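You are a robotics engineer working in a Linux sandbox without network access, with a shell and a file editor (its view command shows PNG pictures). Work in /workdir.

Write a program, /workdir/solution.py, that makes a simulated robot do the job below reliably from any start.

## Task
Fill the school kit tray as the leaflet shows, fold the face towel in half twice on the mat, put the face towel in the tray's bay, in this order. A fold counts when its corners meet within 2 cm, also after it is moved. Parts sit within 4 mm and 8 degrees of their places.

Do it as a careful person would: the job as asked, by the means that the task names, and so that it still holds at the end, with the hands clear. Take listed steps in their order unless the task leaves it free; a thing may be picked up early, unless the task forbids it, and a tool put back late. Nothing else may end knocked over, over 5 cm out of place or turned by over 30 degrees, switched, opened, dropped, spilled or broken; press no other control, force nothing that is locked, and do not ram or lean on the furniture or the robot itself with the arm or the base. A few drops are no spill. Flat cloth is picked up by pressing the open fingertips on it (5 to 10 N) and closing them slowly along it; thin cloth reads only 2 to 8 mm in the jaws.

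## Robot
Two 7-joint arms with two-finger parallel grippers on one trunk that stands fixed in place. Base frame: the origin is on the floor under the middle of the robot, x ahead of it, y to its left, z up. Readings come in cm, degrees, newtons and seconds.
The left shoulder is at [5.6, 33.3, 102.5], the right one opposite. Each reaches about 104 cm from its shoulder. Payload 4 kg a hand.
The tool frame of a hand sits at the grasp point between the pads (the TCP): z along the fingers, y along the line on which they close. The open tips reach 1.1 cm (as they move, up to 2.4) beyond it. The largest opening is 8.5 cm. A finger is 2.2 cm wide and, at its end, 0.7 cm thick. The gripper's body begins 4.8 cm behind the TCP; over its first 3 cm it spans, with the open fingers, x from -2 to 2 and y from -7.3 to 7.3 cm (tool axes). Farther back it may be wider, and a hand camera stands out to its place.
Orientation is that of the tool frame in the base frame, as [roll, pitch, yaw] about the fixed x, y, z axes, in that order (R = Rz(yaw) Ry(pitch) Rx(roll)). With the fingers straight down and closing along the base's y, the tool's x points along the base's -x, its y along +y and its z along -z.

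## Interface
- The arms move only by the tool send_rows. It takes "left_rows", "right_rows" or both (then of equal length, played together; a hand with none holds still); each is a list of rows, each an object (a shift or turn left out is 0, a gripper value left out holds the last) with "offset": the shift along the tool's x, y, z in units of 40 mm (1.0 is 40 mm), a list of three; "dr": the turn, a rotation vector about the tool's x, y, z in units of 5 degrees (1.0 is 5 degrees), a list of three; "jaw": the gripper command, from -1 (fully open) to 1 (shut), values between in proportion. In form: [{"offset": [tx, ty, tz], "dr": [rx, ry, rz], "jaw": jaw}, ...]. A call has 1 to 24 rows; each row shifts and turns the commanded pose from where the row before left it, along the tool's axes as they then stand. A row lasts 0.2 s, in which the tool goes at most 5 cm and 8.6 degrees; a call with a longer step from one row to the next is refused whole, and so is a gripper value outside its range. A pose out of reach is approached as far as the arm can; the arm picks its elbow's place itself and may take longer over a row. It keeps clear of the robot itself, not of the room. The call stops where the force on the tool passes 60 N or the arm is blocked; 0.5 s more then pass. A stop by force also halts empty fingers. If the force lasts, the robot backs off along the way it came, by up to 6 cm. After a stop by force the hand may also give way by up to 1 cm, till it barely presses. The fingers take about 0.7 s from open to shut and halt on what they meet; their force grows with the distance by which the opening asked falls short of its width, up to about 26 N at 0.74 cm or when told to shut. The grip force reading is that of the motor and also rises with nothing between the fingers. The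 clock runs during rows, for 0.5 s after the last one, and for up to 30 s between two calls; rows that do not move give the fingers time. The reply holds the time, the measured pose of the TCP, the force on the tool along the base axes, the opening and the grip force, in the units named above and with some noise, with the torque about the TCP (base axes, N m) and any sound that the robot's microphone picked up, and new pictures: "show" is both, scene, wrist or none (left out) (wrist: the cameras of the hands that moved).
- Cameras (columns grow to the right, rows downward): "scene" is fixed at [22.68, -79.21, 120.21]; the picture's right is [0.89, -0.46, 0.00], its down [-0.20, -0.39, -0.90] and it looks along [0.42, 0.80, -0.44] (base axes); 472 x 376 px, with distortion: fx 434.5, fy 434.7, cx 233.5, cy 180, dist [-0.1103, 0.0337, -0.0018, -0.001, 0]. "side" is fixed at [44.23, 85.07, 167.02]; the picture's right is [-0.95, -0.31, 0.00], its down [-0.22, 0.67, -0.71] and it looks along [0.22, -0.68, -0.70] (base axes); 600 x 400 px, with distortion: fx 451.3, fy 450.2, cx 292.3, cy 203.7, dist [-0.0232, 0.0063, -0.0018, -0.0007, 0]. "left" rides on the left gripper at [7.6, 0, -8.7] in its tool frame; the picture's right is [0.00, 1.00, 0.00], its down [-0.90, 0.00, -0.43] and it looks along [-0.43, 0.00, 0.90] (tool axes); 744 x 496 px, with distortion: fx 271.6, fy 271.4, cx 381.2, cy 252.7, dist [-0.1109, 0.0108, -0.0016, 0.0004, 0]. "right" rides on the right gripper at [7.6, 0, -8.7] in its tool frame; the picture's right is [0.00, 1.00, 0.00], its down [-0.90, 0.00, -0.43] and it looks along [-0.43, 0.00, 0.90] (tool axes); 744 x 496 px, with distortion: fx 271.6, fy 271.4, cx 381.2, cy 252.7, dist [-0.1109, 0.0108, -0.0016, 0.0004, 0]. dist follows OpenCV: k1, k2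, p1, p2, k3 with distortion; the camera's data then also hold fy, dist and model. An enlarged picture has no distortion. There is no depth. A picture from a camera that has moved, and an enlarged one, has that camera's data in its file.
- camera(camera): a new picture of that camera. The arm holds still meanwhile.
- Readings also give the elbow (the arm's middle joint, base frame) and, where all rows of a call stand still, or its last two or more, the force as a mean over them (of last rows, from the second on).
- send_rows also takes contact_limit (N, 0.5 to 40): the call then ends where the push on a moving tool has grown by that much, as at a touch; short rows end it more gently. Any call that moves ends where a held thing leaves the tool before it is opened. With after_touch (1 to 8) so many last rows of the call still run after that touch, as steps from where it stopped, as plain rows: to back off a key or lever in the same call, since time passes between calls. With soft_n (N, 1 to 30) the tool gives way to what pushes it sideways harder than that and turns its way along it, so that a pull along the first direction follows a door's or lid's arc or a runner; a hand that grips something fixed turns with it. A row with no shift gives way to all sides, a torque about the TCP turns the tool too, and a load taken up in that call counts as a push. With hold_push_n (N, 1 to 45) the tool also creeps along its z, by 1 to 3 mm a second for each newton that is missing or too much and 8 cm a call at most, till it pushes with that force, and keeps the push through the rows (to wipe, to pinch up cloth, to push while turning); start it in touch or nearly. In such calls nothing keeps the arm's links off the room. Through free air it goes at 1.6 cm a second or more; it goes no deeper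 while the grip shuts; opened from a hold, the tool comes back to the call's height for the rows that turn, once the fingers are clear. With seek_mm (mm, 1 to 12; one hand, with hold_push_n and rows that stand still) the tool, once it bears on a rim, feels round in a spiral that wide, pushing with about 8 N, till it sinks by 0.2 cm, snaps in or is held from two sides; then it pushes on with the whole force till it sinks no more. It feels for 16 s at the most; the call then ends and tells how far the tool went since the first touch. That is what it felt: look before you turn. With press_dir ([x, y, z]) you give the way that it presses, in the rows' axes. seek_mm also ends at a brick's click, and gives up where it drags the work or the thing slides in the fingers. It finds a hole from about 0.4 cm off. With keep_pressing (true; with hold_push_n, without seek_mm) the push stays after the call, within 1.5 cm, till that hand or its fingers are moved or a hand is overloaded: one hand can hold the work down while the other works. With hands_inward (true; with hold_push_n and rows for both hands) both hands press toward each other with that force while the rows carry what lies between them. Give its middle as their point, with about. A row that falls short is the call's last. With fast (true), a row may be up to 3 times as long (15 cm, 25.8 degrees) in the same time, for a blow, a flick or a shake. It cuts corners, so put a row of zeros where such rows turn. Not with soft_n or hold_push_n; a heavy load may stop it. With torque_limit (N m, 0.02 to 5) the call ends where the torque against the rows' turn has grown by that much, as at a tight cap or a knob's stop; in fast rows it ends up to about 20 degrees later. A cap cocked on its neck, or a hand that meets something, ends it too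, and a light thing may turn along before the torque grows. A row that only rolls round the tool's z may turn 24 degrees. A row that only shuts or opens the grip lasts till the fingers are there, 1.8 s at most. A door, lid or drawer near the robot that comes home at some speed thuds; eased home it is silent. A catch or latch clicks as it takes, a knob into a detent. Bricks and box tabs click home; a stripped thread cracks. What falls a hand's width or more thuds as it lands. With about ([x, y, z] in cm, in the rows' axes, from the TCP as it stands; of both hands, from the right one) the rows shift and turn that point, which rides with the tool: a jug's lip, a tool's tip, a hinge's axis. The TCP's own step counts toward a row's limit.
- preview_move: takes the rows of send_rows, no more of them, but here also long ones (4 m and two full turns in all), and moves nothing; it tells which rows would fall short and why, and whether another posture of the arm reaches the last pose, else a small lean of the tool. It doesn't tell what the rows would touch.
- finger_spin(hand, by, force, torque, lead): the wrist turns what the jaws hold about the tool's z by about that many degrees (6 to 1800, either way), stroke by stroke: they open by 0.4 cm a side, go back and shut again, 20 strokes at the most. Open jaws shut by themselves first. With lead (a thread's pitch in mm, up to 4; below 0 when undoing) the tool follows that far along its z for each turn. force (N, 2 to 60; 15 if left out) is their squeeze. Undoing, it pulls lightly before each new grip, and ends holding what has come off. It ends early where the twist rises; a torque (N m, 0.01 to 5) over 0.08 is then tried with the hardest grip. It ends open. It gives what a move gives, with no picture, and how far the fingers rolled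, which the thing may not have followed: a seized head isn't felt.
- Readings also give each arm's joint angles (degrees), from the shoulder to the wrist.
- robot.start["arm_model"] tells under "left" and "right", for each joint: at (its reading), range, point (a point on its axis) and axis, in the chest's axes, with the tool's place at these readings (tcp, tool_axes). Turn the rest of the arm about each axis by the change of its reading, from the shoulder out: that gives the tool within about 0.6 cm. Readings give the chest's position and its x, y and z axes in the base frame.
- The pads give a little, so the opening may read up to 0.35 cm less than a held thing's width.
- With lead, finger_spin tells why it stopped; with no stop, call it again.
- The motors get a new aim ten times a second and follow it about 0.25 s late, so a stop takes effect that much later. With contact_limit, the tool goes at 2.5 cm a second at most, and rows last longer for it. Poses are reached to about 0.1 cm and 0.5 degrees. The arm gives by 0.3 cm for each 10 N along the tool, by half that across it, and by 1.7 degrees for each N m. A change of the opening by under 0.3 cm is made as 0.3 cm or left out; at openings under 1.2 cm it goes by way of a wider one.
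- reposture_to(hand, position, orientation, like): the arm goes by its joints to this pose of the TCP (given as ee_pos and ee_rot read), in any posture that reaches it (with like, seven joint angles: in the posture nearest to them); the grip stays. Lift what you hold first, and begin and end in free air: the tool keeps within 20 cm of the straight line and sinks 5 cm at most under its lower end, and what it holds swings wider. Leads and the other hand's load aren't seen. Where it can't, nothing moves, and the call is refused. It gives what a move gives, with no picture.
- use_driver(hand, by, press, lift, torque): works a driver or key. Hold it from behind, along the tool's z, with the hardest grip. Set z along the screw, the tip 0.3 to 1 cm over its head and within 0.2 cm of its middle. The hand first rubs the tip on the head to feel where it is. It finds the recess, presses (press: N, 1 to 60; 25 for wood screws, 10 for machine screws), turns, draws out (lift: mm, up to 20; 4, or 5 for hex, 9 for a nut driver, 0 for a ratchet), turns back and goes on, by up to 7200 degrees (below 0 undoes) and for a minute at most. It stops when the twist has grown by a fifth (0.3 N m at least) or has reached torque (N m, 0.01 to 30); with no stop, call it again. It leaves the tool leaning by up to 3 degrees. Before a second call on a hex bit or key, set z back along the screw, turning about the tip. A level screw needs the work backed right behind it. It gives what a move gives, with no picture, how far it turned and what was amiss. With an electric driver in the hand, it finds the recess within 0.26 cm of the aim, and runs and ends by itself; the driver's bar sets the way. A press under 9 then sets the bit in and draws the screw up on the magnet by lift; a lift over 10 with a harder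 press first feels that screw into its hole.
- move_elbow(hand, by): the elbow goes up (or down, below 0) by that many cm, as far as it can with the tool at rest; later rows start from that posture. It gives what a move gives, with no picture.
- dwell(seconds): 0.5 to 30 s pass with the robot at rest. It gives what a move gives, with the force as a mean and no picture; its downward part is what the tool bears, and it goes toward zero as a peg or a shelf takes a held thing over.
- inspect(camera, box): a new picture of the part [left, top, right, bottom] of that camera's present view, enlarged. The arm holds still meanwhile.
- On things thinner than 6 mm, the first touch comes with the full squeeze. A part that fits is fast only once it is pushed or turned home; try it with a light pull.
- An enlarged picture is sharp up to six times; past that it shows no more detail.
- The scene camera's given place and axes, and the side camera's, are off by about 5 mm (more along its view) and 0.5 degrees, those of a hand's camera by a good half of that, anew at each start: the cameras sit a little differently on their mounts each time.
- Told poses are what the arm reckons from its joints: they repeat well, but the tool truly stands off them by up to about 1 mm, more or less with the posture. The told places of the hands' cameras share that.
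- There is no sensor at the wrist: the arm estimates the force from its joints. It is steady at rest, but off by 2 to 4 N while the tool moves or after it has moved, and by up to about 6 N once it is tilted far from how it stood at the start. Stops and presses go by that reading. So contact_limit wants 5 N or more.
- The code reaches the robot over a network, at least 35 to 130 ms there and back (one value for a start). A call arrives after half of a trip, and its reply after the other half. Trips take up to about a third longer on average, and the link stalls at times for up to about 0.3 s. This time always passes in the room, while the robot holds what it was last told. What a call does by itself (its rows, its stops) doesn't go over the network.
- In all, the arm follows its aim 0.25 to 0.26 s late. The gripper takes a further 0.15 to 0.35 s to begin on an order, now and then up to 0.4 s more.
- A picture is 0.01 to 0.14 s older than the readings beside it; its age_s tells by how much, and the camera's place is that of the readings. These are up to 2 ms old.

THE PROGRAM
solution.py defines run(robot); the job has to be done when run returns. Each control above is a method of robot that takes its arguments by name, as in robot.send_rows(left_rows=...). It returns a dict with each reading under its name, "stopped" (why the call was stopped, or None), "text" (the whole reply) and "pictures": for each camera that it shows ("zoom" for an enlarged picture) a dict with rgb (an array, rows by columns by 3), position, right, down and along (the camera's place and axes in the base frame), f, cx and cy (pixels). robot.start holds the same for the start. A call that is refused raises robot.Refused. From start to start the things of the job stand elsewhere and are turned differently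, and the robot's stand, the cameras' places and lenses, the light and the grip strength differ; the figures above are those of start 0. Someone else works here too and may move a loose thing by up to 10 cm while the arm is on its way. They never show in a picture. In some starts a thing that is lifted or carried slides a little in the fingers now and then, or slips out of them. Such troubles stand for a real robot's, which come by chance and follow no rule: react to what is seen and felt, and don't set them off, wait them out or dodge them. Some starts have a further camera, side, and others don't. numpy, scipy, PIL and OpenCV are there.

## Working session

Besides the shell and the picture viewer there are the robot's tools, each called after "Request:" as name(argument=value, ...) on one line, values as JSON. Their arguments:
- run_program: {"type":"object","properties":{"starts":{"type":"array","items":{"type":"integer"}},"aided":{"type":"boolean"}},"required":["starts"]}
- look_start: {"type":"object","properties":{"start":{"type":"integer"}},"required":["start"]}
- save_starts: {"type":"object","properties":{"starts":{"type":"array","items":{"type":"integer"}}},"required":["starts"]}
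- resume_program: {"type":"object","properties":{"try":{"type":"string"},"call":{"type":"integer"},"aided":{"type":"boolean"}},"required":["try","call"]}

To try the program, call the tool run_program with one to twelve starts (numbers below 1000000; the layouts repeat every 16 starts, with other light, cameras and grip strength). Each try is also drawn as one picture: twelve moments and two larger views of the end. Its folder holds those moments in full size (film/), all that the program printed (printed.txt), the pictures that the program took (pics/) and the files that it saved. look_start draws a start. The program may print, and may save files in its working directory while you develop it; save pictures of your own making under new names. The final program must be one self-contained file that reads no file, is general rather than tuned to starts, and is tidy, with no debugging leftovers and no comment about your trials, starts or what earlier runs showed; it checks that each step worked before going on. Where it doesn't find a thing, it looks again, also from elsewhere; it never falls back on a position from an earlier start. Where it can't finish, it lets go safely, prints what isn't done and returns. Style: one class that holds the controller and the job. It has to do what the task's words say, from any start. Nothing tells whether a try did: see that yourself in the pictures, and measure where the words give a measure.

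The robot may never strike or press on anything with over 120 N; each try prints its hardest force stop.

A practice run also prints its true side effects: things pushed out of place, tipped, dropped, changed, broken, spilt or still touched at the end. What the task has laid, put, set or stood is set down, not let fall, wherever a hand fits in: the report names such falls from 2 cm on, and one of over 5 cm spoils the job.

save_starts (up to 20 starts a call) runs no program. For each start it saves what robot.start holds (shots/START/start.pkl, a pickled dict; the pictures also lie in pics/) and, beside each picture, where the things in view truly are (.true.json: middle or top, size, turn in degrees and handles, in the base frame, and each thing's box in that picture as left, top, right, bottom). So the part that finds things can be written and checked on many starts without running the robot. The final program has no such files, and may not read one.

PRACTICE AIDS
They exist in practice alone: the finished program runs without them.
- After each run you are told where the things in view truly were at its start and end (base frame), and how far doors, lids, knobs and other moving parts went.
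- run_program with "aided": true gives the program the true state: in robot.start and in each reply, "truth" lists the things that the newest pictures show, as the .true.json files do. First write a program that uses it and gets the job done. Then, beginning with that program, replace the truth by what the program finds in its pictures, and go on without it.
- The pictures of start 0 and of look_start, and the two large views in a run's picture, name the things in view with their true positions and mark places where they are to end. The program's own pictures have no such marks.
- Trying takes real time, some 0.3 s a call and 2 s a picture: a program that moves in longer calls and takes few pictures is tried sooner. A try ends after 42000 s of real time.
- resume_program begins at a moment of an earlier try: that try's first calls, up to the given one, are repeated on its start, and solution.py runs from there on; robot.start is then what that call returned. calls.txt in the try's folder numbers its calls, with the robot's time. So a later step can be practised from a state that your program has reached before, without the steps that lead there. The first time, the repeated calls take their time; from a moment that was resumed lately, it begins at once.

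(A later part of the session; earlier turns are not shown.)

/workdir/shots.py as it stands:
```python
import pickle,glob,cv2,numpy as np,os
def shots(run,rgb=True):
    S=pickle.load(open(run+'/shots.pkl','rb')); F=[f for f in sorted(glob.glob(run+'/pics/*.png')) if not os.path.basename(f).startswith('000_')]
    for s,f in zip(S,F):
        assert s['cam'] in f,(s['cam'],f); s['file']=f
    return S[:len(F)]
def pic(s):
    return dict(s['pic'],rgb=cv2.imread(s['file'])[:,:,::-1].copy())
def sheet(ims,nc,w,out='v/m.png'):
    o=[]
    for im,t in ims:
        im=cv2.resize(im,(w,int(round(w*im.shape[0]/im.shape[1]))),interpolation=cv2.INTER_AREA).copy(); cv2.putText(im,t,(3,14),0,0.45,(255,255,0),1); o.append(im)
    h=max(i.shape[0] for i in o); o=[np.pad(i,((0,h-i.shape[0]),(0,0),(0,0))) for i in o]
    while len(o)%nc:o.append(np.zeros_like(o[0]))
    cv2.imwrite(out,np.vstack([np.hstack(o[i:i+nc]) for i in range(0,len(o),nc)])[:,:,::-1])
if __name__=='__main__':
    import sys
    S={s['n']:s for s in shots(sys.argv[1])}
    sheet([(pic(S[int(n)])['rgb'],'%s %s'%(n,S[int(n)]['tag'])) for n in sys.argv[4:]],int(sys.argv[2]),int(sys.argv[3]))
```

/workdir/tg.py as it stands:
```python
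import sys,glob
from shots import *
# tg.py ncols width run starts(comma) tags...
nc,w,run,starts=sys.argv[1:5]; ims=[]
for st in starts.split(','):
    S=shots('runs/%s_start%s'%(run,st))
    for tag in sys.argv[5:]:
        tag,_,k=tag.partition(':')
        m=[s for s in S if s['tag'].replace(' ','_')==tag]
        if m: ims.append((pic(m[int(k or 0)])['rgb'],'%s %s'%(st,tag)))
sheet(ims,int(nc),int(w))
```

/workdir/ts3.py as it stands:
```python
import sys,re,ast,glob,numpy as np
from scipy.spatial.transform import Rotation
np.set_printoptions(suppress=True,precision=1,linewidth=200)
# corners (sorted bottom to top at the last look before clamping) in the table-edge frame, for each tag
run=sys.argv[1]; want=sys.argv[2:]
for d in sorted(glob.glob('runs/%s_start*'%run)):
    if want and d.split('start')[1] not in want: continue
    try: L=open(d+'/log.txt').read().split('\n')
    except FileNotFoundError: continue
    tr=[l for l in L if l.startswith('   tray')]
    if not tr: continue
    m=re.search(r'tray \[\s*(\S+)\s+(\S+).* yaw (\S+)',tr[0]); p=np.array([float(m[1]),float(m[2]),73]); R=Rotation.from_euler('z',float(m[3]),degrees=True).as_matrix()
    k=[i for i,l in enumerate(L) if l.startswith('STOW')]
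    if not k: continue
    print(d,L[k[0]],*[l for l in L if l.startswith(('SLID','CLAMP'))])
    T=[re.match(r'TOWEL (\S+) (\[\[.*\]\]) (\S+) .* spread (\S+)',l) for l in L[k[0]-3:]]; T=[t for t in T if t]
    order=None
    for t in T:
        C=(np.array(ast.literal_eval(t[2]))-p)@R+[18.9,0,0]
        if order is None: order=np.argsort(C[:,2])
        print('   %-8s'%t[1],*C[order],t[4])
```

```bash
cd /workdir; python ts3.py 038 204 207 214 203 206 | cut -c1-140; python tg.py 5 380 038 204,207,214,203 clamped hanging laid final see_towel:-1
```

```text
runs/038_start203 STOW right [-18.95  34.     0.  ] [-0.34  0.   -0.94] -45.00000000000001 SLID [0.   0.33 0.  ] CLAMP 0.96
   seen1.8  [20.4 42.1  0.4] [20.5 43.   0.9] [20.8 42.7  1.5] [19.5 41.3  2.5] 2.0
   seen1.8  [-2.8 33.9 -0.1] [-3.7 33.3  0.5] [-3.6 33.6  1.2] [-1.9 33.7  2.4] 1.8
   clamped  [-2.6 33.9  1.3] [-3.6 33.4  1.8] [-3.6 33.7  2.2] [-2.1 33.7  1.9] 1.5
   hanging  [21.5 -7.6 19.6] [20.8 -7.8 20.5] [21.2 -7.8 20.8] [21.9 -8.4 19.5] 1.3
   laid     [9.7 4.4 4. ] [8.9 4.3 4.9] [9.4 4.2 5.2] [10.   3.6  4.1] 1.3
   seen1.8  [8.4 5.9 1.2] [7.4 5.6 2. ] [7.8 5.2 2.6] [9.5 4.1 3.7] 2.6
   final    [8.4 5.9 1.2] [7.4 5.6 2. ] [7.8 5.2 2.6] [9.5 4.1 3.7] 2.6
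runs/038_start204 STOW right [-18.95  34.     0.  ] [-0.34  0.   -0.94] -45.0 SLID [-0.    0.33  0.  ] CLAMP 0.95
   seen1.8  [19.3 43.4  0.3] [19.6 43.8  0.9] [19.2 45.   1.1] [20.5 43.6  2. ] 1.9
   seen1.8  [-2.3 34.4  0.2] [-2.9 34.3  0.7] [-3.6 33.2  0.8] [-3.2 34.9  1.8] 1.8
   clamped  [-2.2 34.5  1. ] [-2.9 34.3  1.3] [-3.6 33.3  2. ] [-3.2 34.8  2. ] 1.8
   hanging  [21.4 -6.9 18.6] [21.  -7.  19.3] [20.1 -7.7 20.1] [21.5 -6.8 19.9] 1.7
   laid     [9.5 4.8 3.3] [9.1 4.8 3.9] [8.  4.2 4.7] [9.5 5.  4.6] 1.7
   seen1.8  [8.6 6.7 0.8] [8.1 6.1 1.3] [6.9 5.1 1.6] [8.5 6.  2.4] 2.3
   final    [8.6 6.7 0.8] [8.1 6.1 1.3] [6.9 5.1 1.6] [8.5 6.  2.4] 2.3
runs/038_start206 STOW right [-18.95  29.     0.  ] [-0.34  0.   -0.94] -45.0 SLID [-0.    0.97  0.  ] CLAMP 0.99
   seen1.8  [19.9 41.9  0.3] [20.  42.8  0.8] [20.5 42.4  1.9] [20.3 42.2  2.5] 0.9
   seen1.8  [-3.3 30.4 -0.6] [-4.2 29.8 -0.3] [-4.3 30.2  1. ] [-4.1 30.2  1.6] 1.1
   clamped  [-2.8 30.3  1.1] [-4.  29.7  1.5] [-4.3 30.2  1.9] [-3.9 30.2  2.2] 1.5
   hanging  [20.9 -6.5 19.4] [19.9 -6.6 20.5] [20.5 -6.2 20.7] [20.7 -6.7 20.8] 1.0
   laid     [8.9 5.4 3.8] [7.9 5.3 4.9] [8.6 5.7 5. ] [8.7 5.2 5.2] 1.0
   seen1.8  [7.7 6.5 0.7] [6.6 6.6 1.2] [7.  6.6 2. ] [7.4 6.4 2.6] 1.1
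   final    [7.7 6.5 0.7] [6.6 6.6 1.2] [7.  6.6 2. ] [7.4 6.4 2.6] 1.1
runs/038_start207 STOW right [-18.95  34.     0.  ] [-0.34  0.   -0.94] -45.00000000000001 SLID [0.   0.68 0.  ] CLAMP 0.85
   seen1.8  [19.3 45.   0.4] [19.6 45.8  0.9] [20.  46.4  1.5] [20.6 45.   2.3] 1.6
   seen1.8  [-2.2 34.3  0.2] [-2.9 33.8  0.8] [-3.6 33.7  1.4] [-2.9 35.   2.1] 1.5
   clamped  [-1.9 34.3  1. ] [-2.8 33.8  1.3] [-3.5 33.8  2. ] [-3.  34.9  2. ] 1.7
   hanging  [21.2 -7.6 18.5] [20.6 -7.7 19.4] [20.5 -7.8 20.3] [21.6 -7.1 19.9] 1.3
   laid     [9.5 4.2 3.1] [8.8 4.3 3.9] [8.6 4.2 4.8] [9.7 4.8 4.5] 1.3
   seen1.8  [8.7 6.7 0.8] [7.9 5.4 1.3] [7.3 5.1 2. ] [8.7 5.6 2.6] 2.1
   final    [8.7 6.7 0.8] [7.9 5.4 1.3] [7.3 5.1 2. ] [8.7 5.6 2.6] 2.1
runs/038_start214 STOW left [-18.9  24.    0. ] [-0.17  0.   -0.98] -45.00000000000001 SLID [0.   1.35 0.  ] CLAMP 1.04
   seen1.8  [32.  31.2  0.5] [32.  31.2  1.4] [31.9 29.8  1.7] [31.6 29.6  2.4] 1.7
   seen1.8  [-4.6 24.6 -2.2] [-5.1 24.7 -0.9] [-4.  25.3 -0.1] [-4.  24.9  1.2] 1.2
   clamped  [-5.  24.6  1.7] [-5.2 24.7  2.1] [-4.3 25.2  2. ] [-4.2 24.8  2.2] 1.0
   hanging  [19.3 -7.  21.1] [19.3 -7.1 21.6] [20.2 -7.2 20.7] [19.9 -7.7 20.8] 1.0
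   laid     [7.3 5.  5.5] [7.3 4.9 5.9] [8.3 4.8 5.1] [8.  4.3 5.3] 1.1
   seen1.8  [4.5 6.3 1. ] [5.2 6.7 1.7] [7.1 6.1 2. ] [6.6 5.4 2.7] 2.7
   final    [4.5 6.3 1. ] [5.2 6.7 1.7] [7.1 6.1 2. ] [6.6 5.4 2.7] 2.7
```

View /workdir/v/m.png

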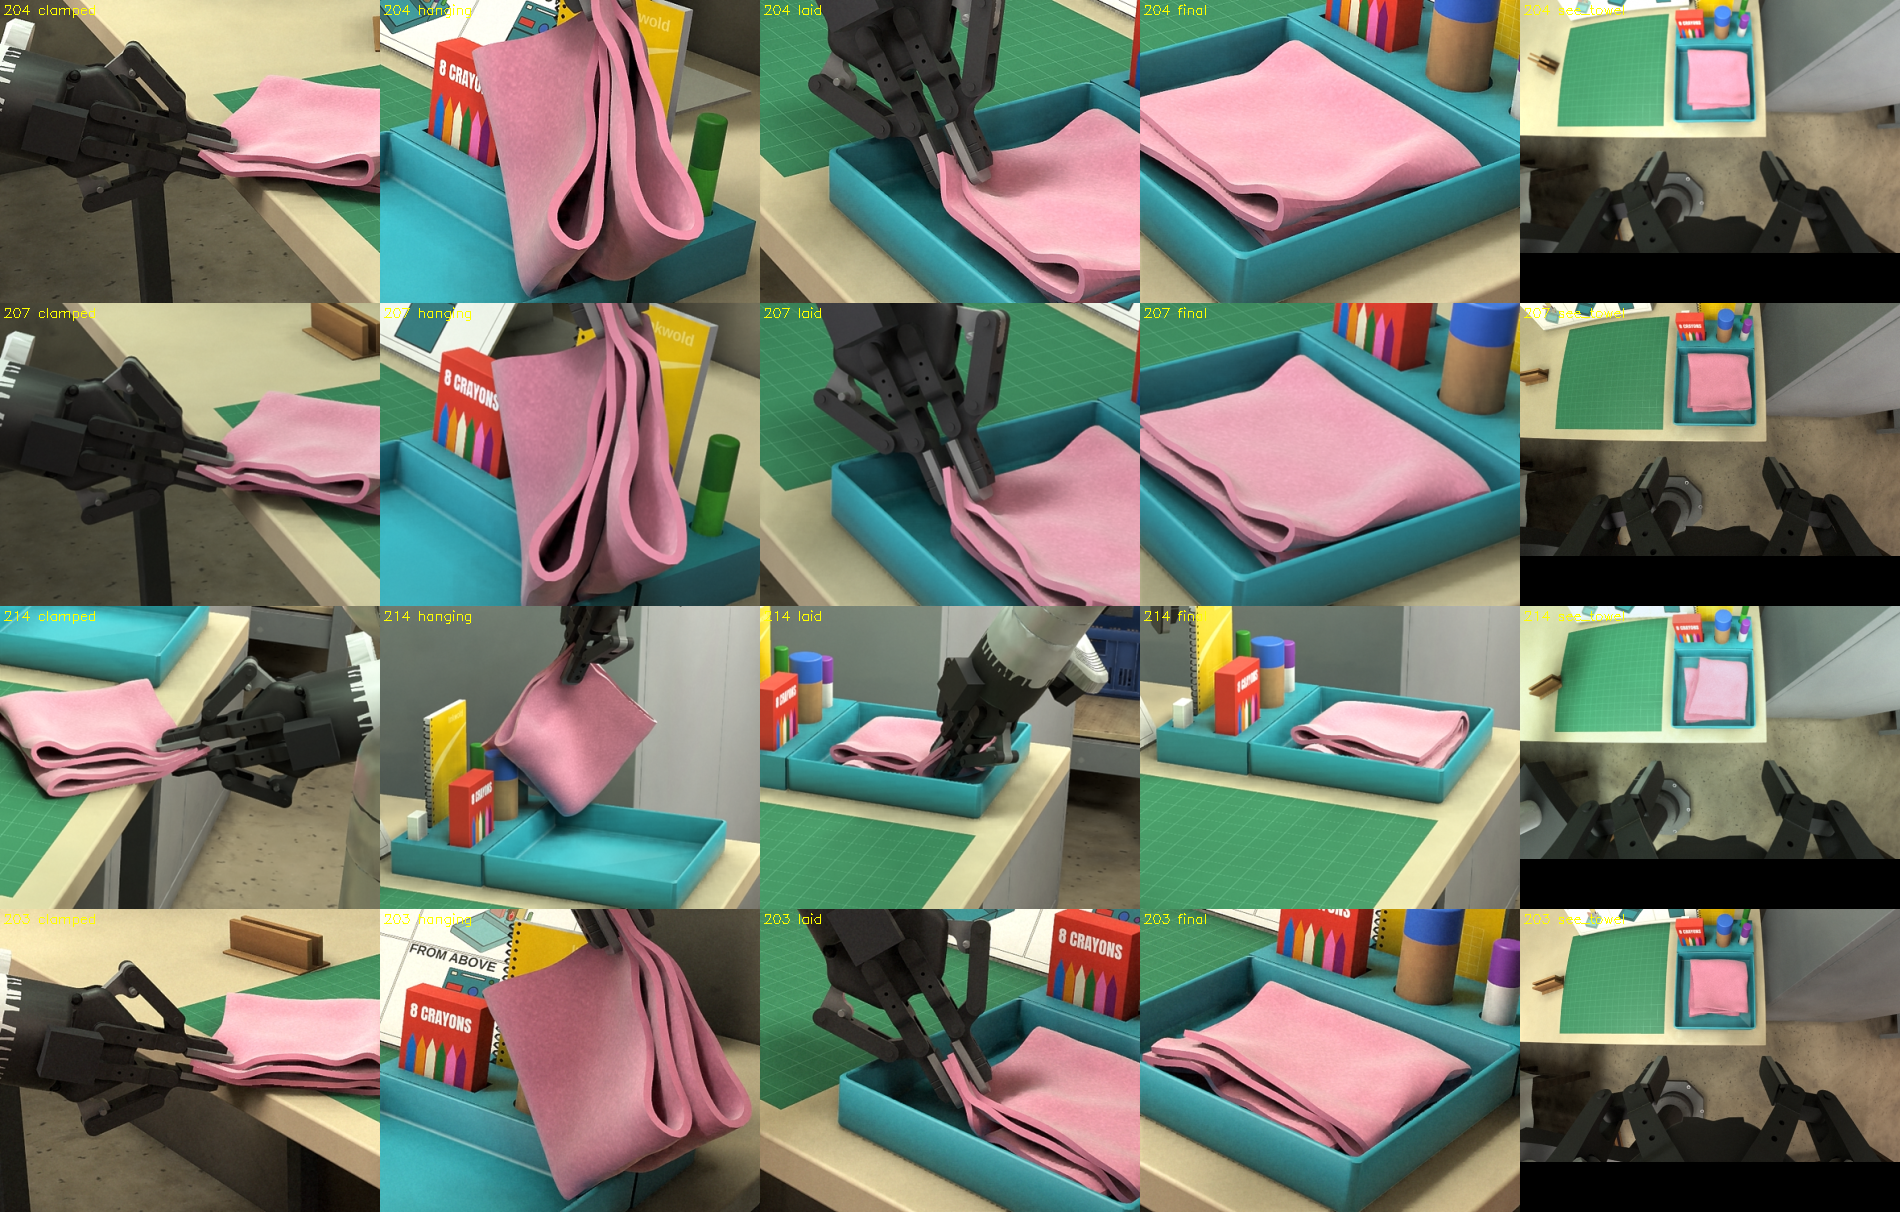

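```bash
cd /workdir; for r in 037_start34 037_start39 037_start41 038_start201 038_start214; do echo == $r; awk '/TOWEL seen1.0/{f=1} f&&/TOWEL seen1.8/{print;exit} f' runs/$r/log.txt | grep -E "TOWEL|CORNER|send (7|8|9) " | cut -c1-170; done
```

```text
== 037_start34
TOWEL seen1.0 [[45.1, 31.9, 73.3], [46.4, 33.3, 74.8], [65.6, 54.7, 74.6], [65.3, 54.5, 73.5]] 75.2 0.52 spread 30.7
   CORNER left 1 1.0 vs expected [ 0.22 -0.16  0.  ] vs truth (2, array([0.42, 0.16])) (3, array([0.77, 0.07]))
   CORNER left -1 1.0 vs expected [-0.07  0.1   0.  ] vs truth (0, array([0.13, 0.45])) (1, array([-1.78,  0.48]))
54 t97 send 7 L [52.02 29.14 76.1 ] F [0.7, 1.8, 6.6] w 0.84 21.9 q [-21, 43, -23, 119, 5, 6, 43] 
TOWEL pinched2 [[45.7, 29.7, 73.3], [46.1, 31.5, 75.1], [64.6, 53.4, 74.6], [64.3, 53.2, 73.5]] 76.5 0.49 spread 30.3
   CORNER left 1 1.0 vs expected [-1.88 -0.48  0.  ] vs truth (2, array([0.38, 0.08])) (3, array([ 0.73, -0.01]))
59 t104 send 8 L [66.61 45.08 77.95] F [-1.2, 0.4, 2.2] w 0.84 22.1 q [-35, 56, -27, 80, 7, 38, 57] 
TOWEL down1 [[60.3, 47.5, 75.7], [61.5, 49.1, 77.9], [64.4, 53.1, 74.5], [64.1, 52.8, 73.5]] 79.0 0.26 spread 6.9
TOWEL seen1.8 [[64.8, 52.7, 75.3], [64.8, 53.0, 74.6], [64.3, 53.2, 73.9], [64.1, 52.8, 73.3]] 76.9 0.26 spread 0.7
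== 037_start39
TOWEL seen1.0 [[46.6, 31.0, 73.3], [47.9, 32.6, 74.8], [65.3, 55.3, 74.7], [64.8, 55.4, 73.6]] 75.1 0.52 spread 30.7
   CORNER left 1 1.0 vs expected [-0.27 -0.22  0.  ] vs truth (2, array([0.38, 0.11])) (3, array([ 0.6 , -0.35]))
   CORNER left -1 1.0 vs expected [-0.25  0.28  0.  ] vs truth (0, array([0.19, 0.34])) (1, array([-1.87,  0.41]))
53 t98 send 7 L [53.91 28.76 76.1 ] F [1.7, -0.1, 7.0] w 0.65 23.1 q [-18, 43, -21, 117, 10, 6, 31] 
TOWEL pinched2 [[47.6, 29.1, 75.7], [48.4, 30.7, 76.9], [64.0, 53.9, 74.7], [63.5, 54.0, 73.6]] 76.9 0.49 spread 29.7
   CORNER left 1 1.0 vs expected [-2.33 -0.2   0.  ] vs truth (2, array([0.25, 0.08])) (3, array([ 0.53, -0.46]))
58 t105 send 8 L [66.96 45.98 77.91] F [-0.5, -1.4, 2.4] w 0.6 22.0 q [-35, 56, -28, 81, 11, 36, 49] 
TOWEL down1 [[60.7, 47.4, 78.1], [62.1, 48.7, 79.3], [64.2, 53.9, 74.7], [63.6, 53.9, 73.6]] 79.5 0.27 spread 7.4
TOWEL seen1.8 [[63.7, 53.5, 75.2], [64.4, 53.8, 74.6], [64.0, 54.0, 73.9], [63.6, 53.9, 73.4]] 76.8 0.27 spread 0.8
== 037_start41
TOWEL seen1.0 [[47.2, 32.6, 73.3], [48.8, 33.9, 74.7], [67.7, 55.8, 74.6], [66.7, 56.0, 73.6]] 75.0 0.53 spread 31.0
   CORNER left 1 1.0 vs expected [ 0.08 -0.26  0.  ] vs truth (2, array([0.73, 0.48])) (3, array([ 1.22, -0.42]))
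   CORNER left -1 1.0 vs expected [ 0.01 -0.07  0.  ] vs truth (0, array([ 0.41, -0.04])) (1, array([-1.62,  0.35]))
53 t90 send 7 L [54.9  29.99 76.21] F [-1.2, -1.5, 7.8] w 0.88 29.4 q [-20, 44, -22, 114, 7, 9, 40] 
TOWEL pinched2 [[47.8, 30.4, 73.3], [48.5, 32.2, 74.9], [66.6, 54.7, 74.6], [65.6, 54.8, 73.6]] 75.7 0.49 spread 30.7
   CORNER left 1 1.0 vs expected [-2.12 -0.6   0.  ] vs truth (2, array([0.59, 0.17])) (3, array([ 1.09, -0.72]))
58 t97 send 8 L [68.79 46.49 78.  ] F [-1.0, -1.9, 2.4] w 0.85 28.1 q [-34, 58, -27, 75, 8, 41, 56] 
TOWEL down1 [[61.8, 48.0, 75.8], [63.4, 50.1, 78.0], [66.3, 54.3, 74.5], [65.4, 54.4, 73.6]] 78.2 0.27 spread 7.7
TOWEL seen1.8 [[66.1, 54.2, 75.2], [66.3, 54.2, 74.5], [66.3, 54.4, 73.9], [65.4, 54.4, 73.5]] 76.7 0.27 spread 0.9
== 038_start201
TOWEL seen1.0 [[47.2, 33.1, 73.3], [48.7, 34.1, 74.8], [67.3, 55.9, 74.6], [67.2, 56.0, 73.6]] 75.2 0.52 spread 30.4
   CORNER left 1 1.0 vs expected [-0.12 -0.08  0.  ] vs truth (2, array([0.46, 0.01])) (3, array([ 0.45, -0.13]))
   CORNER left -1 1.0 vs expected [-0.09 -0.15  0.  ] vs truth (0, array([ 0.28, -0.07])) (1, array([-1.46,  0.4 ]))
317 t509 send 7 L [54.91 30.41 76.09] F [0.4, 2.4, 7.3] w 0.92 21.8 q [-22, 45, -24, 113, 9, 10, 40] 
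TOWEL pinched2 [[48.1, 30.7, 73.9], [49.3, 32.6, 76.2], [65.9, 54.7, 74.6], [65.8, 54.9, 73.6]] 76.2 0.49 spread 30.0
   CORNER left 1 1.0 vs expected [-2.7 -1.3  0. ] vs truth (2, array([ 0.26, -1.37])) (3, array([ 0.25, -1.65]))
323 t516 send 7 L [68.37 45.07 77.97] F [-1.1, 0.3, 0.0] w 0.82 19.8 q [-34, 57, -28, 76, 10, 40, 54] 
TOWEL down1 [[61.6, 47.6, 75.7], [62.8, 48.7, 77.5], [65.5, 54.3, 74.5], [65.4, 54.4, 73.6]] 78.3 0.27 spread 7.8
TOWEL seen1.8 [[66.5, 53.1, 75.2], [67.3, 53.3, 74.6], [65.5, 54.3, 74.5], [65.4, 54.4, 73.6]] 76.6 0.28 spread 2.2
== 038_start214
TOWEL seen1.0 [[45.0, 33.7, 73.3], [46.4, 34.8, 74.7], [67.6, 54.2, 74.8], [67.4, 54.3, 73.6]] 75.2 0.51 spread 30.5
   CORNER left 1 1.0 vs expected [-0.   -0.02  0.  ] vs truth (2, array([0.5 , 0.27])) (3, array([0.57, 0.06]))
   CORNER left -1 1.0 vs expected [-0.15  0.32  0.  ] vs truth (0, array([0.25, 0.32])) (1, array([-1.52,  0.46]))
292 t471 send 7 L [52.14 30.47 76.11] F [1.3, -1.5, 7.4] w 0.88 25.0 q [-24, 44, -23, 117, -4, 10, 60] 
TOWEL pinched2 [[45.8, 31.6, 74.2], [46.5, 33.3, 75.8], [66.2, 53.3, 74.8], [66.0, 53.4, 73.6]] 76.5 0.49 spread 29.8
   CORNER left 1 1.0 vs expected [-2.44 -1.1   0.  ] vs truth (2, array([ 0.26, -0.93])) (3, array([ 0.41, -1.21]))
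298 t478 send 7 L [67.49 43.85 77.83] F [-0.9, -2.1, -0.9] w 0.85 24.1 q [-31, 56, -22, 78, 0, 40, 67] 
TOWEL down1 [[61.4, 46.5, 75.7], [62.7, 48.2, 77.9], [65.8, 52.9, 74.7], [65.7, 53.0, 73.6]] 79.1 0.27 spread 7.8
TOWEL seen1.8 [[66.6, 51.6, 75.4], [66.7, 51.9, 74.7], [65.8, 53.0, 74.4], [65.7, 53.0, 73.5]] 76.9 0.27 spread 1.7
```

```bash
cd /workdir; n=$(grep -n "^== insert" runs/038_start202/log.txt | head -1 | cut -d: -f1); grep -E "^PLAN" runs/038_start202/log.txt | head -3; sed -n "$((n)),$((n+42))p" runs/038_start202/log.txt | cut -c1-210 | grep -v -E "picture|err \[.*\] \[" 
```

```text
PLAN notebook 14 left lean -45 az 246->74 skew 0 + right lean 20 az 74->269 skew 0
PLAN notebook 2 right lean 20 az 269->269 skew 0
PLAN notebook 2 right lean 20 az 269->269 skew 0
== insert real 422
60 t124 send 24 R [ 72.77 -31.36  93.26] F [0.3, 1.2, 1.6] w 0.71 41.4 q [8, 60, -6, 33, 24, 91, -94] 
61 t126 send 4 R [ 73.22 -32.5   93.3 ] F [1.3, 1.1, 0.9] w 0.71 40.2 q [8, 61, -4, 31, 24, 92, -100] 
62 t130 send 19 L [ 50.67 -13.22  93.44] F [0.9, 0.0, 0.0] w 8.53 0.1 q [1, 55, -68, 87, 48, 40, 8] 
      fit support 1.00 [-0.02  0.02 -0.03] [ 0.01 -0.01  0.11] 0.2s
   tray [ 59.66 -35.9   73.  ] yaw 0.0 tilt 0.0 err [0.06 0.1 ] 0.0
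      fit support 0.91 [-0.   -0.01 -0.04] [ 0.2  -0.06  0.03] 0.4s
      fit support 0.74 [-0.04  0.01  0.21] [-0.25 -1.12 -0.14] 0.1s
67 t134 send 2 R [ 73.16 -32.47  92.22] F [-0.1, 1.5, 0.2] w 0.71 41.0 q [9, 61, -4, 33, 24, 90, -102] 
68 t135 send 3 R [ 73.17 -32.46  91.33] F [1.7, 1.3, 1.8] w 0.71 40.4 q [9, 61, -4, 34, 24, 89, -102] 
69 t137 send 7 R [ 73.19 -32.48  91.11] F [1.6, 2.1, 1.6] w 0.71 40.6 q [9, 61, -4, 34, 24, 89, -102] stopped in row 7 (right hand): the force on the tool changed by as much as was asked; the commanded pose now
      fit support 1.00 [-0.03  0.01 -0.  ] [ 0.01 -0.   -0.04] 0.2s
   tray [ 59.63 -35.88  73.  ] yaw -0.0 tilt 0.0 err [0.03 0.12] -0.0
      fit support 0.89 [-0.01 -0.02 -0.03] [ 0.19 -0.06  0.02] 0.2s
      fit support 0.72 [-0.    0.   -0.02] [-0.08  0.12 -0.09] 0.1s
74 t141 send 3 R [ 73.2  -32.44  93.57] F [1.1, 0.8, 0.7] w 0.71 40.8 q [9, 60, -4, 31, 23, 92, -100] 
      fit support 1.00 [ 0.02  0.02 -0.02] [ 0.01 -0.    0.03] 0.2s
   tray [ 59.65 -35.86  73.  ] yaw 0.0 tilt 0.0 err [0.05 0.14] 0.0
      fit support 0.91 [ 0.   -0.03 -0.04] [ 0.22 -0.04  0.04] 0.3s
      fit support 0.68 [-0.    0.01 -0.02] [ 0.09  0.33 -0.04] 0.1s
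79 t145 send 2 R [ 73.19 -32.54  92.07] F [0.2, 2.5, -0.2] w 0.71 41.1 q [9, 61, -4, 33, 23, 90, -101] 
80 t146 send 2 R [ 73.15 -32.55  91.25] F [0.4, 1.6, 1.6] w 0.71 40.9 q [9, 61, -3, 34, 24, 89, -102] 
81 t148 send 7 R [ 73.14 -32.65  91.09] F [0.8, 1.9, 1.4] w 0.71 40.9 q [8, 61, -3, 34, 23, 88, -102] stopped in row 6 (right hand): the force on the tool changed by as much as was asked; the commanded pose now
```

```bash
cd /workdir; python - <<'E'
from shots import *
ims=[]
for r in ('037_start41','038_start201','038_start214'):
    S=[s for s in shots('runs/'+r) if s['tag']=='corner']; ims.append((pic(S[-1])['rgb'],r))
S=[s for s in shots('runs/038_start202') if s['tag']=='insert']
ims+=[(pic(s)['rgb'],'202 %d'%s['n']) for s in (S[0],S[2],S[3])]
sheet(ims,3,620)
E
grep -E "HELD" runs/038_start202/log.txt | head -8 | cut -c1-200;  grep -E "HELD note" runs/038_start202/log.txt | tail -4 | cut -c1-200; grep "mount" runs/038_start202/log.txt
```

```text
   HELD notebook [62.68 -3.85 79.19] yaw 165.0 tilt 0.3 | centre err [-0.09 -0.04  0.39] true tilt 90 yaw 75.0 change [ 0.02 -0.    0.31] [0.05 0.29 0.33]
   HELD notebook [ 73.18 -35.66  78.81] yaw 0.2 tilt 0.9 | centre err [0.   0.13 0.11] true tilt 90 yaw -90.0 change [ 0.01 -0.   -0.21] [0.25 1.12 0.14]
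   HELD notebook [ 73.15 -35.87  76.71] yaw 0.2 tilt 0.2 | centre err [-0.03  0.14  0.11] true tilt 90 yaw -90.0 change [ 0.   -0.    0.02] [ 0.08 -0.12  0.09]
   HELD notebook [ 73.18 -35.77  79.14] yaw 0.3 tilt 0.1 | centre err [-0.01  0.12  0.14] true tilt 90 yaw -90.0 change [ 0.01 -0.01  0.02] [-0.09 -0.33  0.04]
   HELD notebook [ 73.12 -35.89  76.65] yaw -0.2 tilt 0.1 | centre err [-0.07  0.11  0.15] true tilt 90 yaw -90.0 change [ 0.01 -0.   -0.04] [ 0.06 -0.18  0.09]
   HELD notebook [ 73.1  -35.64  79.17] yaw -0.1 tilt 0.3 | centre err [-0.    0.12  0.17] true tilt 90 yaw -90.0 change [-0.03 -0.    0.06] [-0.14  0.32 -0.03]
   HELD notebook [ 73.22 -35.91  76.67] yaw -0.1 tilt 0.3 | centre err [-0.06  0.12  0.17] true tilt 90 yaw -90.0 change [ 0.02  0.01 -0.05] [ 0.13 -0.12  0.07]
   HELD notebook [ 73.26 -35.88  79.21] yaw -0.1 tilt 0.1 | centre err [-0.04  0.13  0.21] true tilt 90 yaw -90.0 change [-0.02 -0.01  0.05] [-0.12  0.12 -0.06]
   HELD notebook [ 73.2  -35.9   79.35] yaw 0.1 tilt 0.4 | centre err [-0.08  0.15  0.25] true tilt 90 yaw -90.0 change [-0.23 -0.01 -0.13] [-0.11  0.77 -0.08]
   HELD notebook [ 73.23 -35.84  76.85] yaw 0.1 tilt 0.2 | centre err [-0.04  0.07  0.25] true tilt 90 yaw -90.0 change [ 0.03 -0.   -0.05] [-0.04 -0.06  0.05]
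   HELD notebook [ 73.28 -35.87  79.35] yaw 0.1 tilt 0.2 | centre err [0.   0.13 0.25] true tilt 90 yaw -90.0 change [-0.01 -0.   -0.  ] [-0.05  0.07 -0.04]
   HELD notebook [ 73.09 -35.77  75.45] yaw 0.2 tilt 0.3 | centre err [0.   0.1  0.15] true tilt 90 yaw -90.0 change [ 0.08 -0.   -0.07] [-0.03  0.14  0.05]
   mount right [ 0.06 -0.23  0.46] [0.01 0.01 0.14]
   mount left [ 0.09 -0.42 -0.06] [0.01 0.01 0.07]Traceback (most recent call last):
  File "<stdin>", line 5, in <module>
  File "/workdir/shots.py", line 5, in shots
    assert s['cam'] in f,(s['cam'],f); s['file']=f
           ^^^^^^^^^^^^^
AssertionError: ('zoom', 'runs/038_start202/pics/1005_right.png')
```

View /workdir/v/m.png

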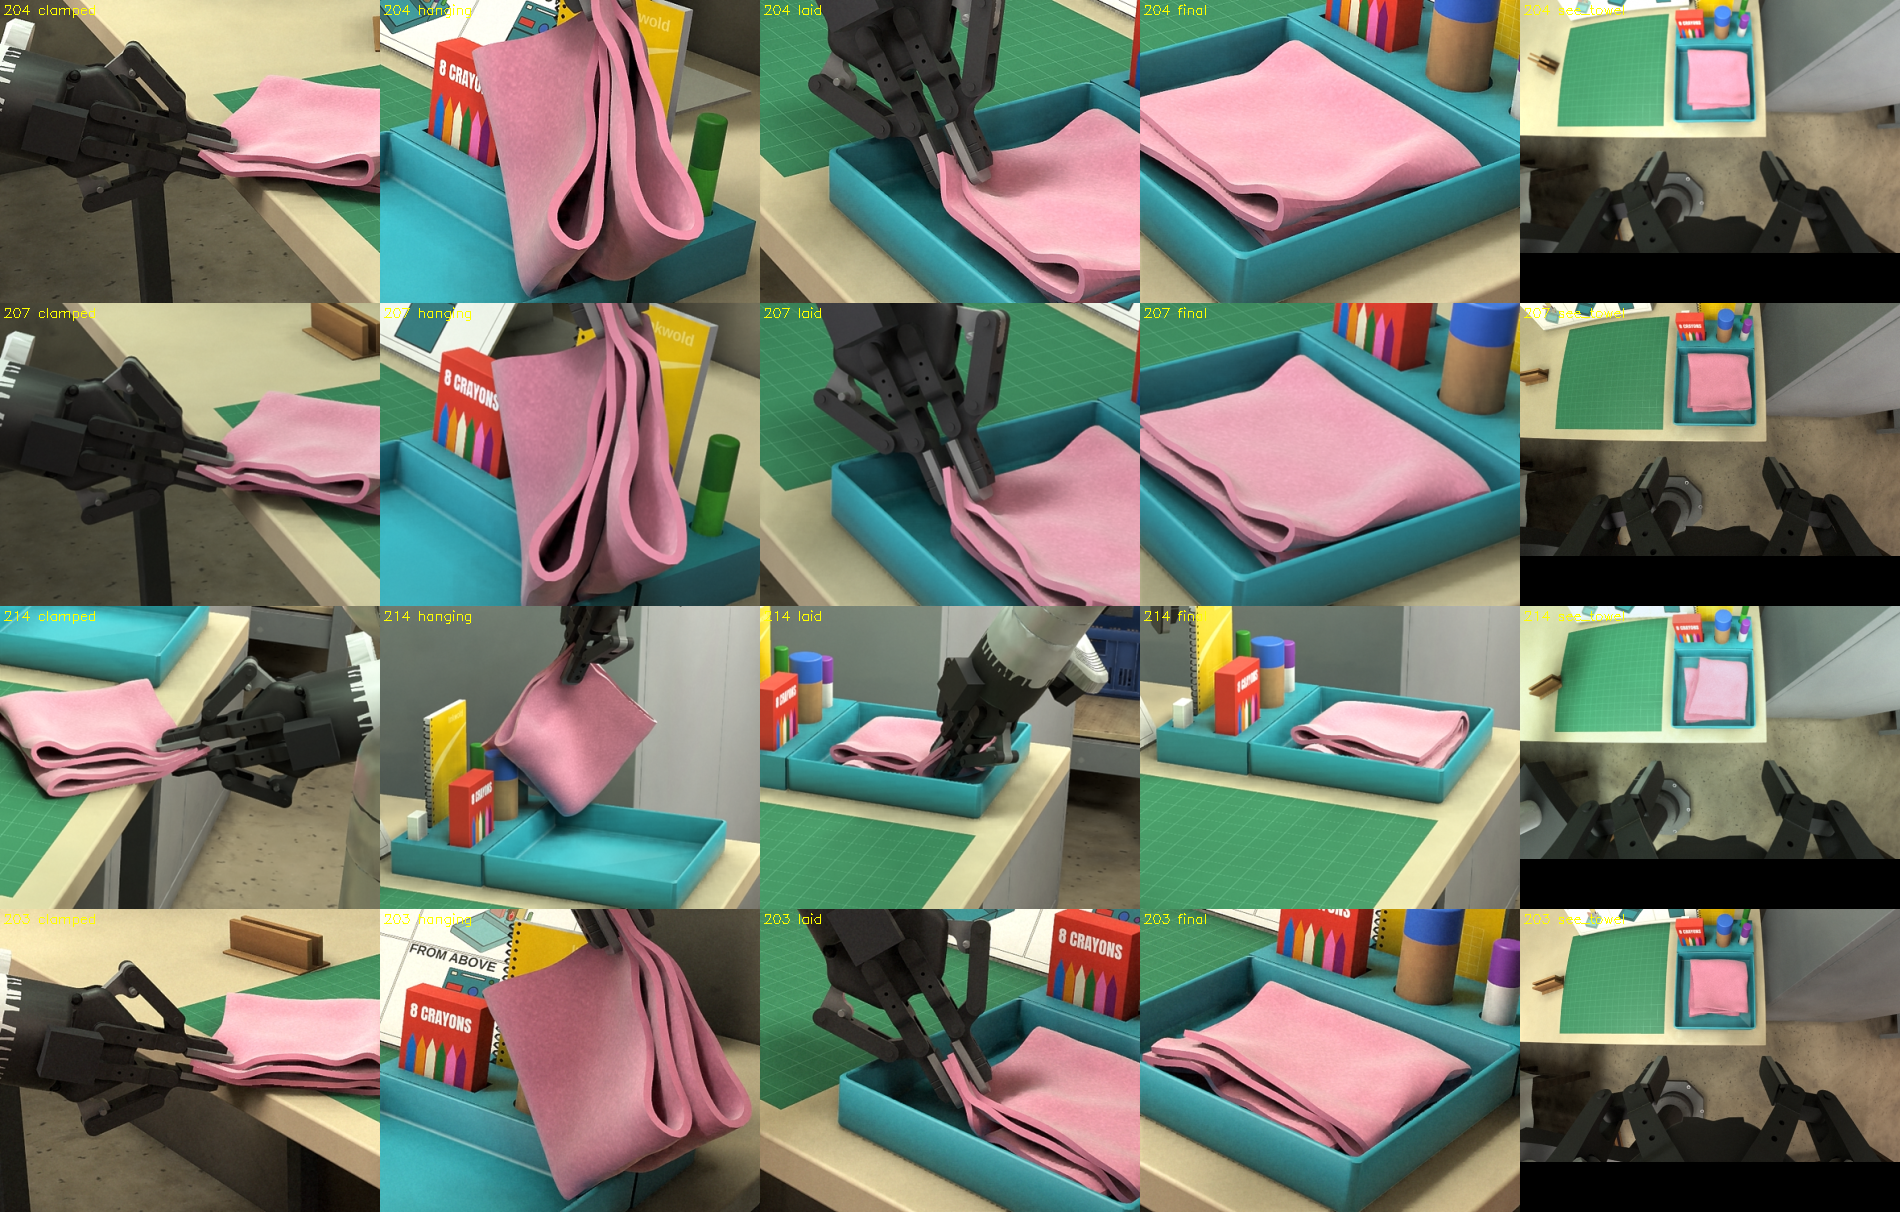

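```bash
cd /workdir; ls; ls src; cat src/mk.sh 2>/dev/null || cat mk.sh; wc -l src/*.py
```

```text
__pycache__
base.py
core.py
dump.py
e1.py
ed.py
geo.py
hand.py
lay.py
mk.sh
mont.py
mounts.pkl
pics
pv.py
q.sh
runs
shots
shots.py
solution.py
src
start0
t.py
t1.py
t10.py
t11.py
t12.py
t2.py
t3.py
t4.py
t5.py
t6.py
t7.py
t8.py
t9.py
tc.py
te.py
tedge.py
tg.py
tm.py
tplan.py
ts.py
ts2.py
ts3.py
ts4.py
ts5.py
tstat.py
tv.py
tw.py
tw2.py
v
_q.py
a_head.py
a_see.py
aid1.py
b_move.py
c_see.py
d_plan.py
dev.py
dev2.py
e_parts.py
f_towel.py
x0.py
x1.py
x2.py
x3.py
x4.py
x5.py
x6.py
x7.py
x8.py
x9.py
#!/bin/bash
cd /workdir/src; cat a_head.py a_see.py b_move.py c_see.py d_plan.py e_parts.py $( [ -f f_towel.py ] && echo f_towel.py ) dev.py dev2.py "$@" > ../solution.py; python -m py_compile ../solution.py && wc -l ../solution.py
     1 src/_q.py
   289 src/a_head.py
   271 src/a_see.py
    68 src/aid1.py
   175 src/b_move.py
   260 src/c_see.py
   135 src/d_plan.py
    47 src/dev.py
    97 src/dev2.py
   222 src/e_parts.py
   320 src/f_towel.py
     6 src/x0.py
    24 src/x1.py
    31 src/x2.py
     9 src/x3.py
    15 src/x4.py
    61 src/x5.py
    50 src/x6.py
    60 src/x7.py
    58 src/x8.py
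    74 src/x9.py
  2273 total
```

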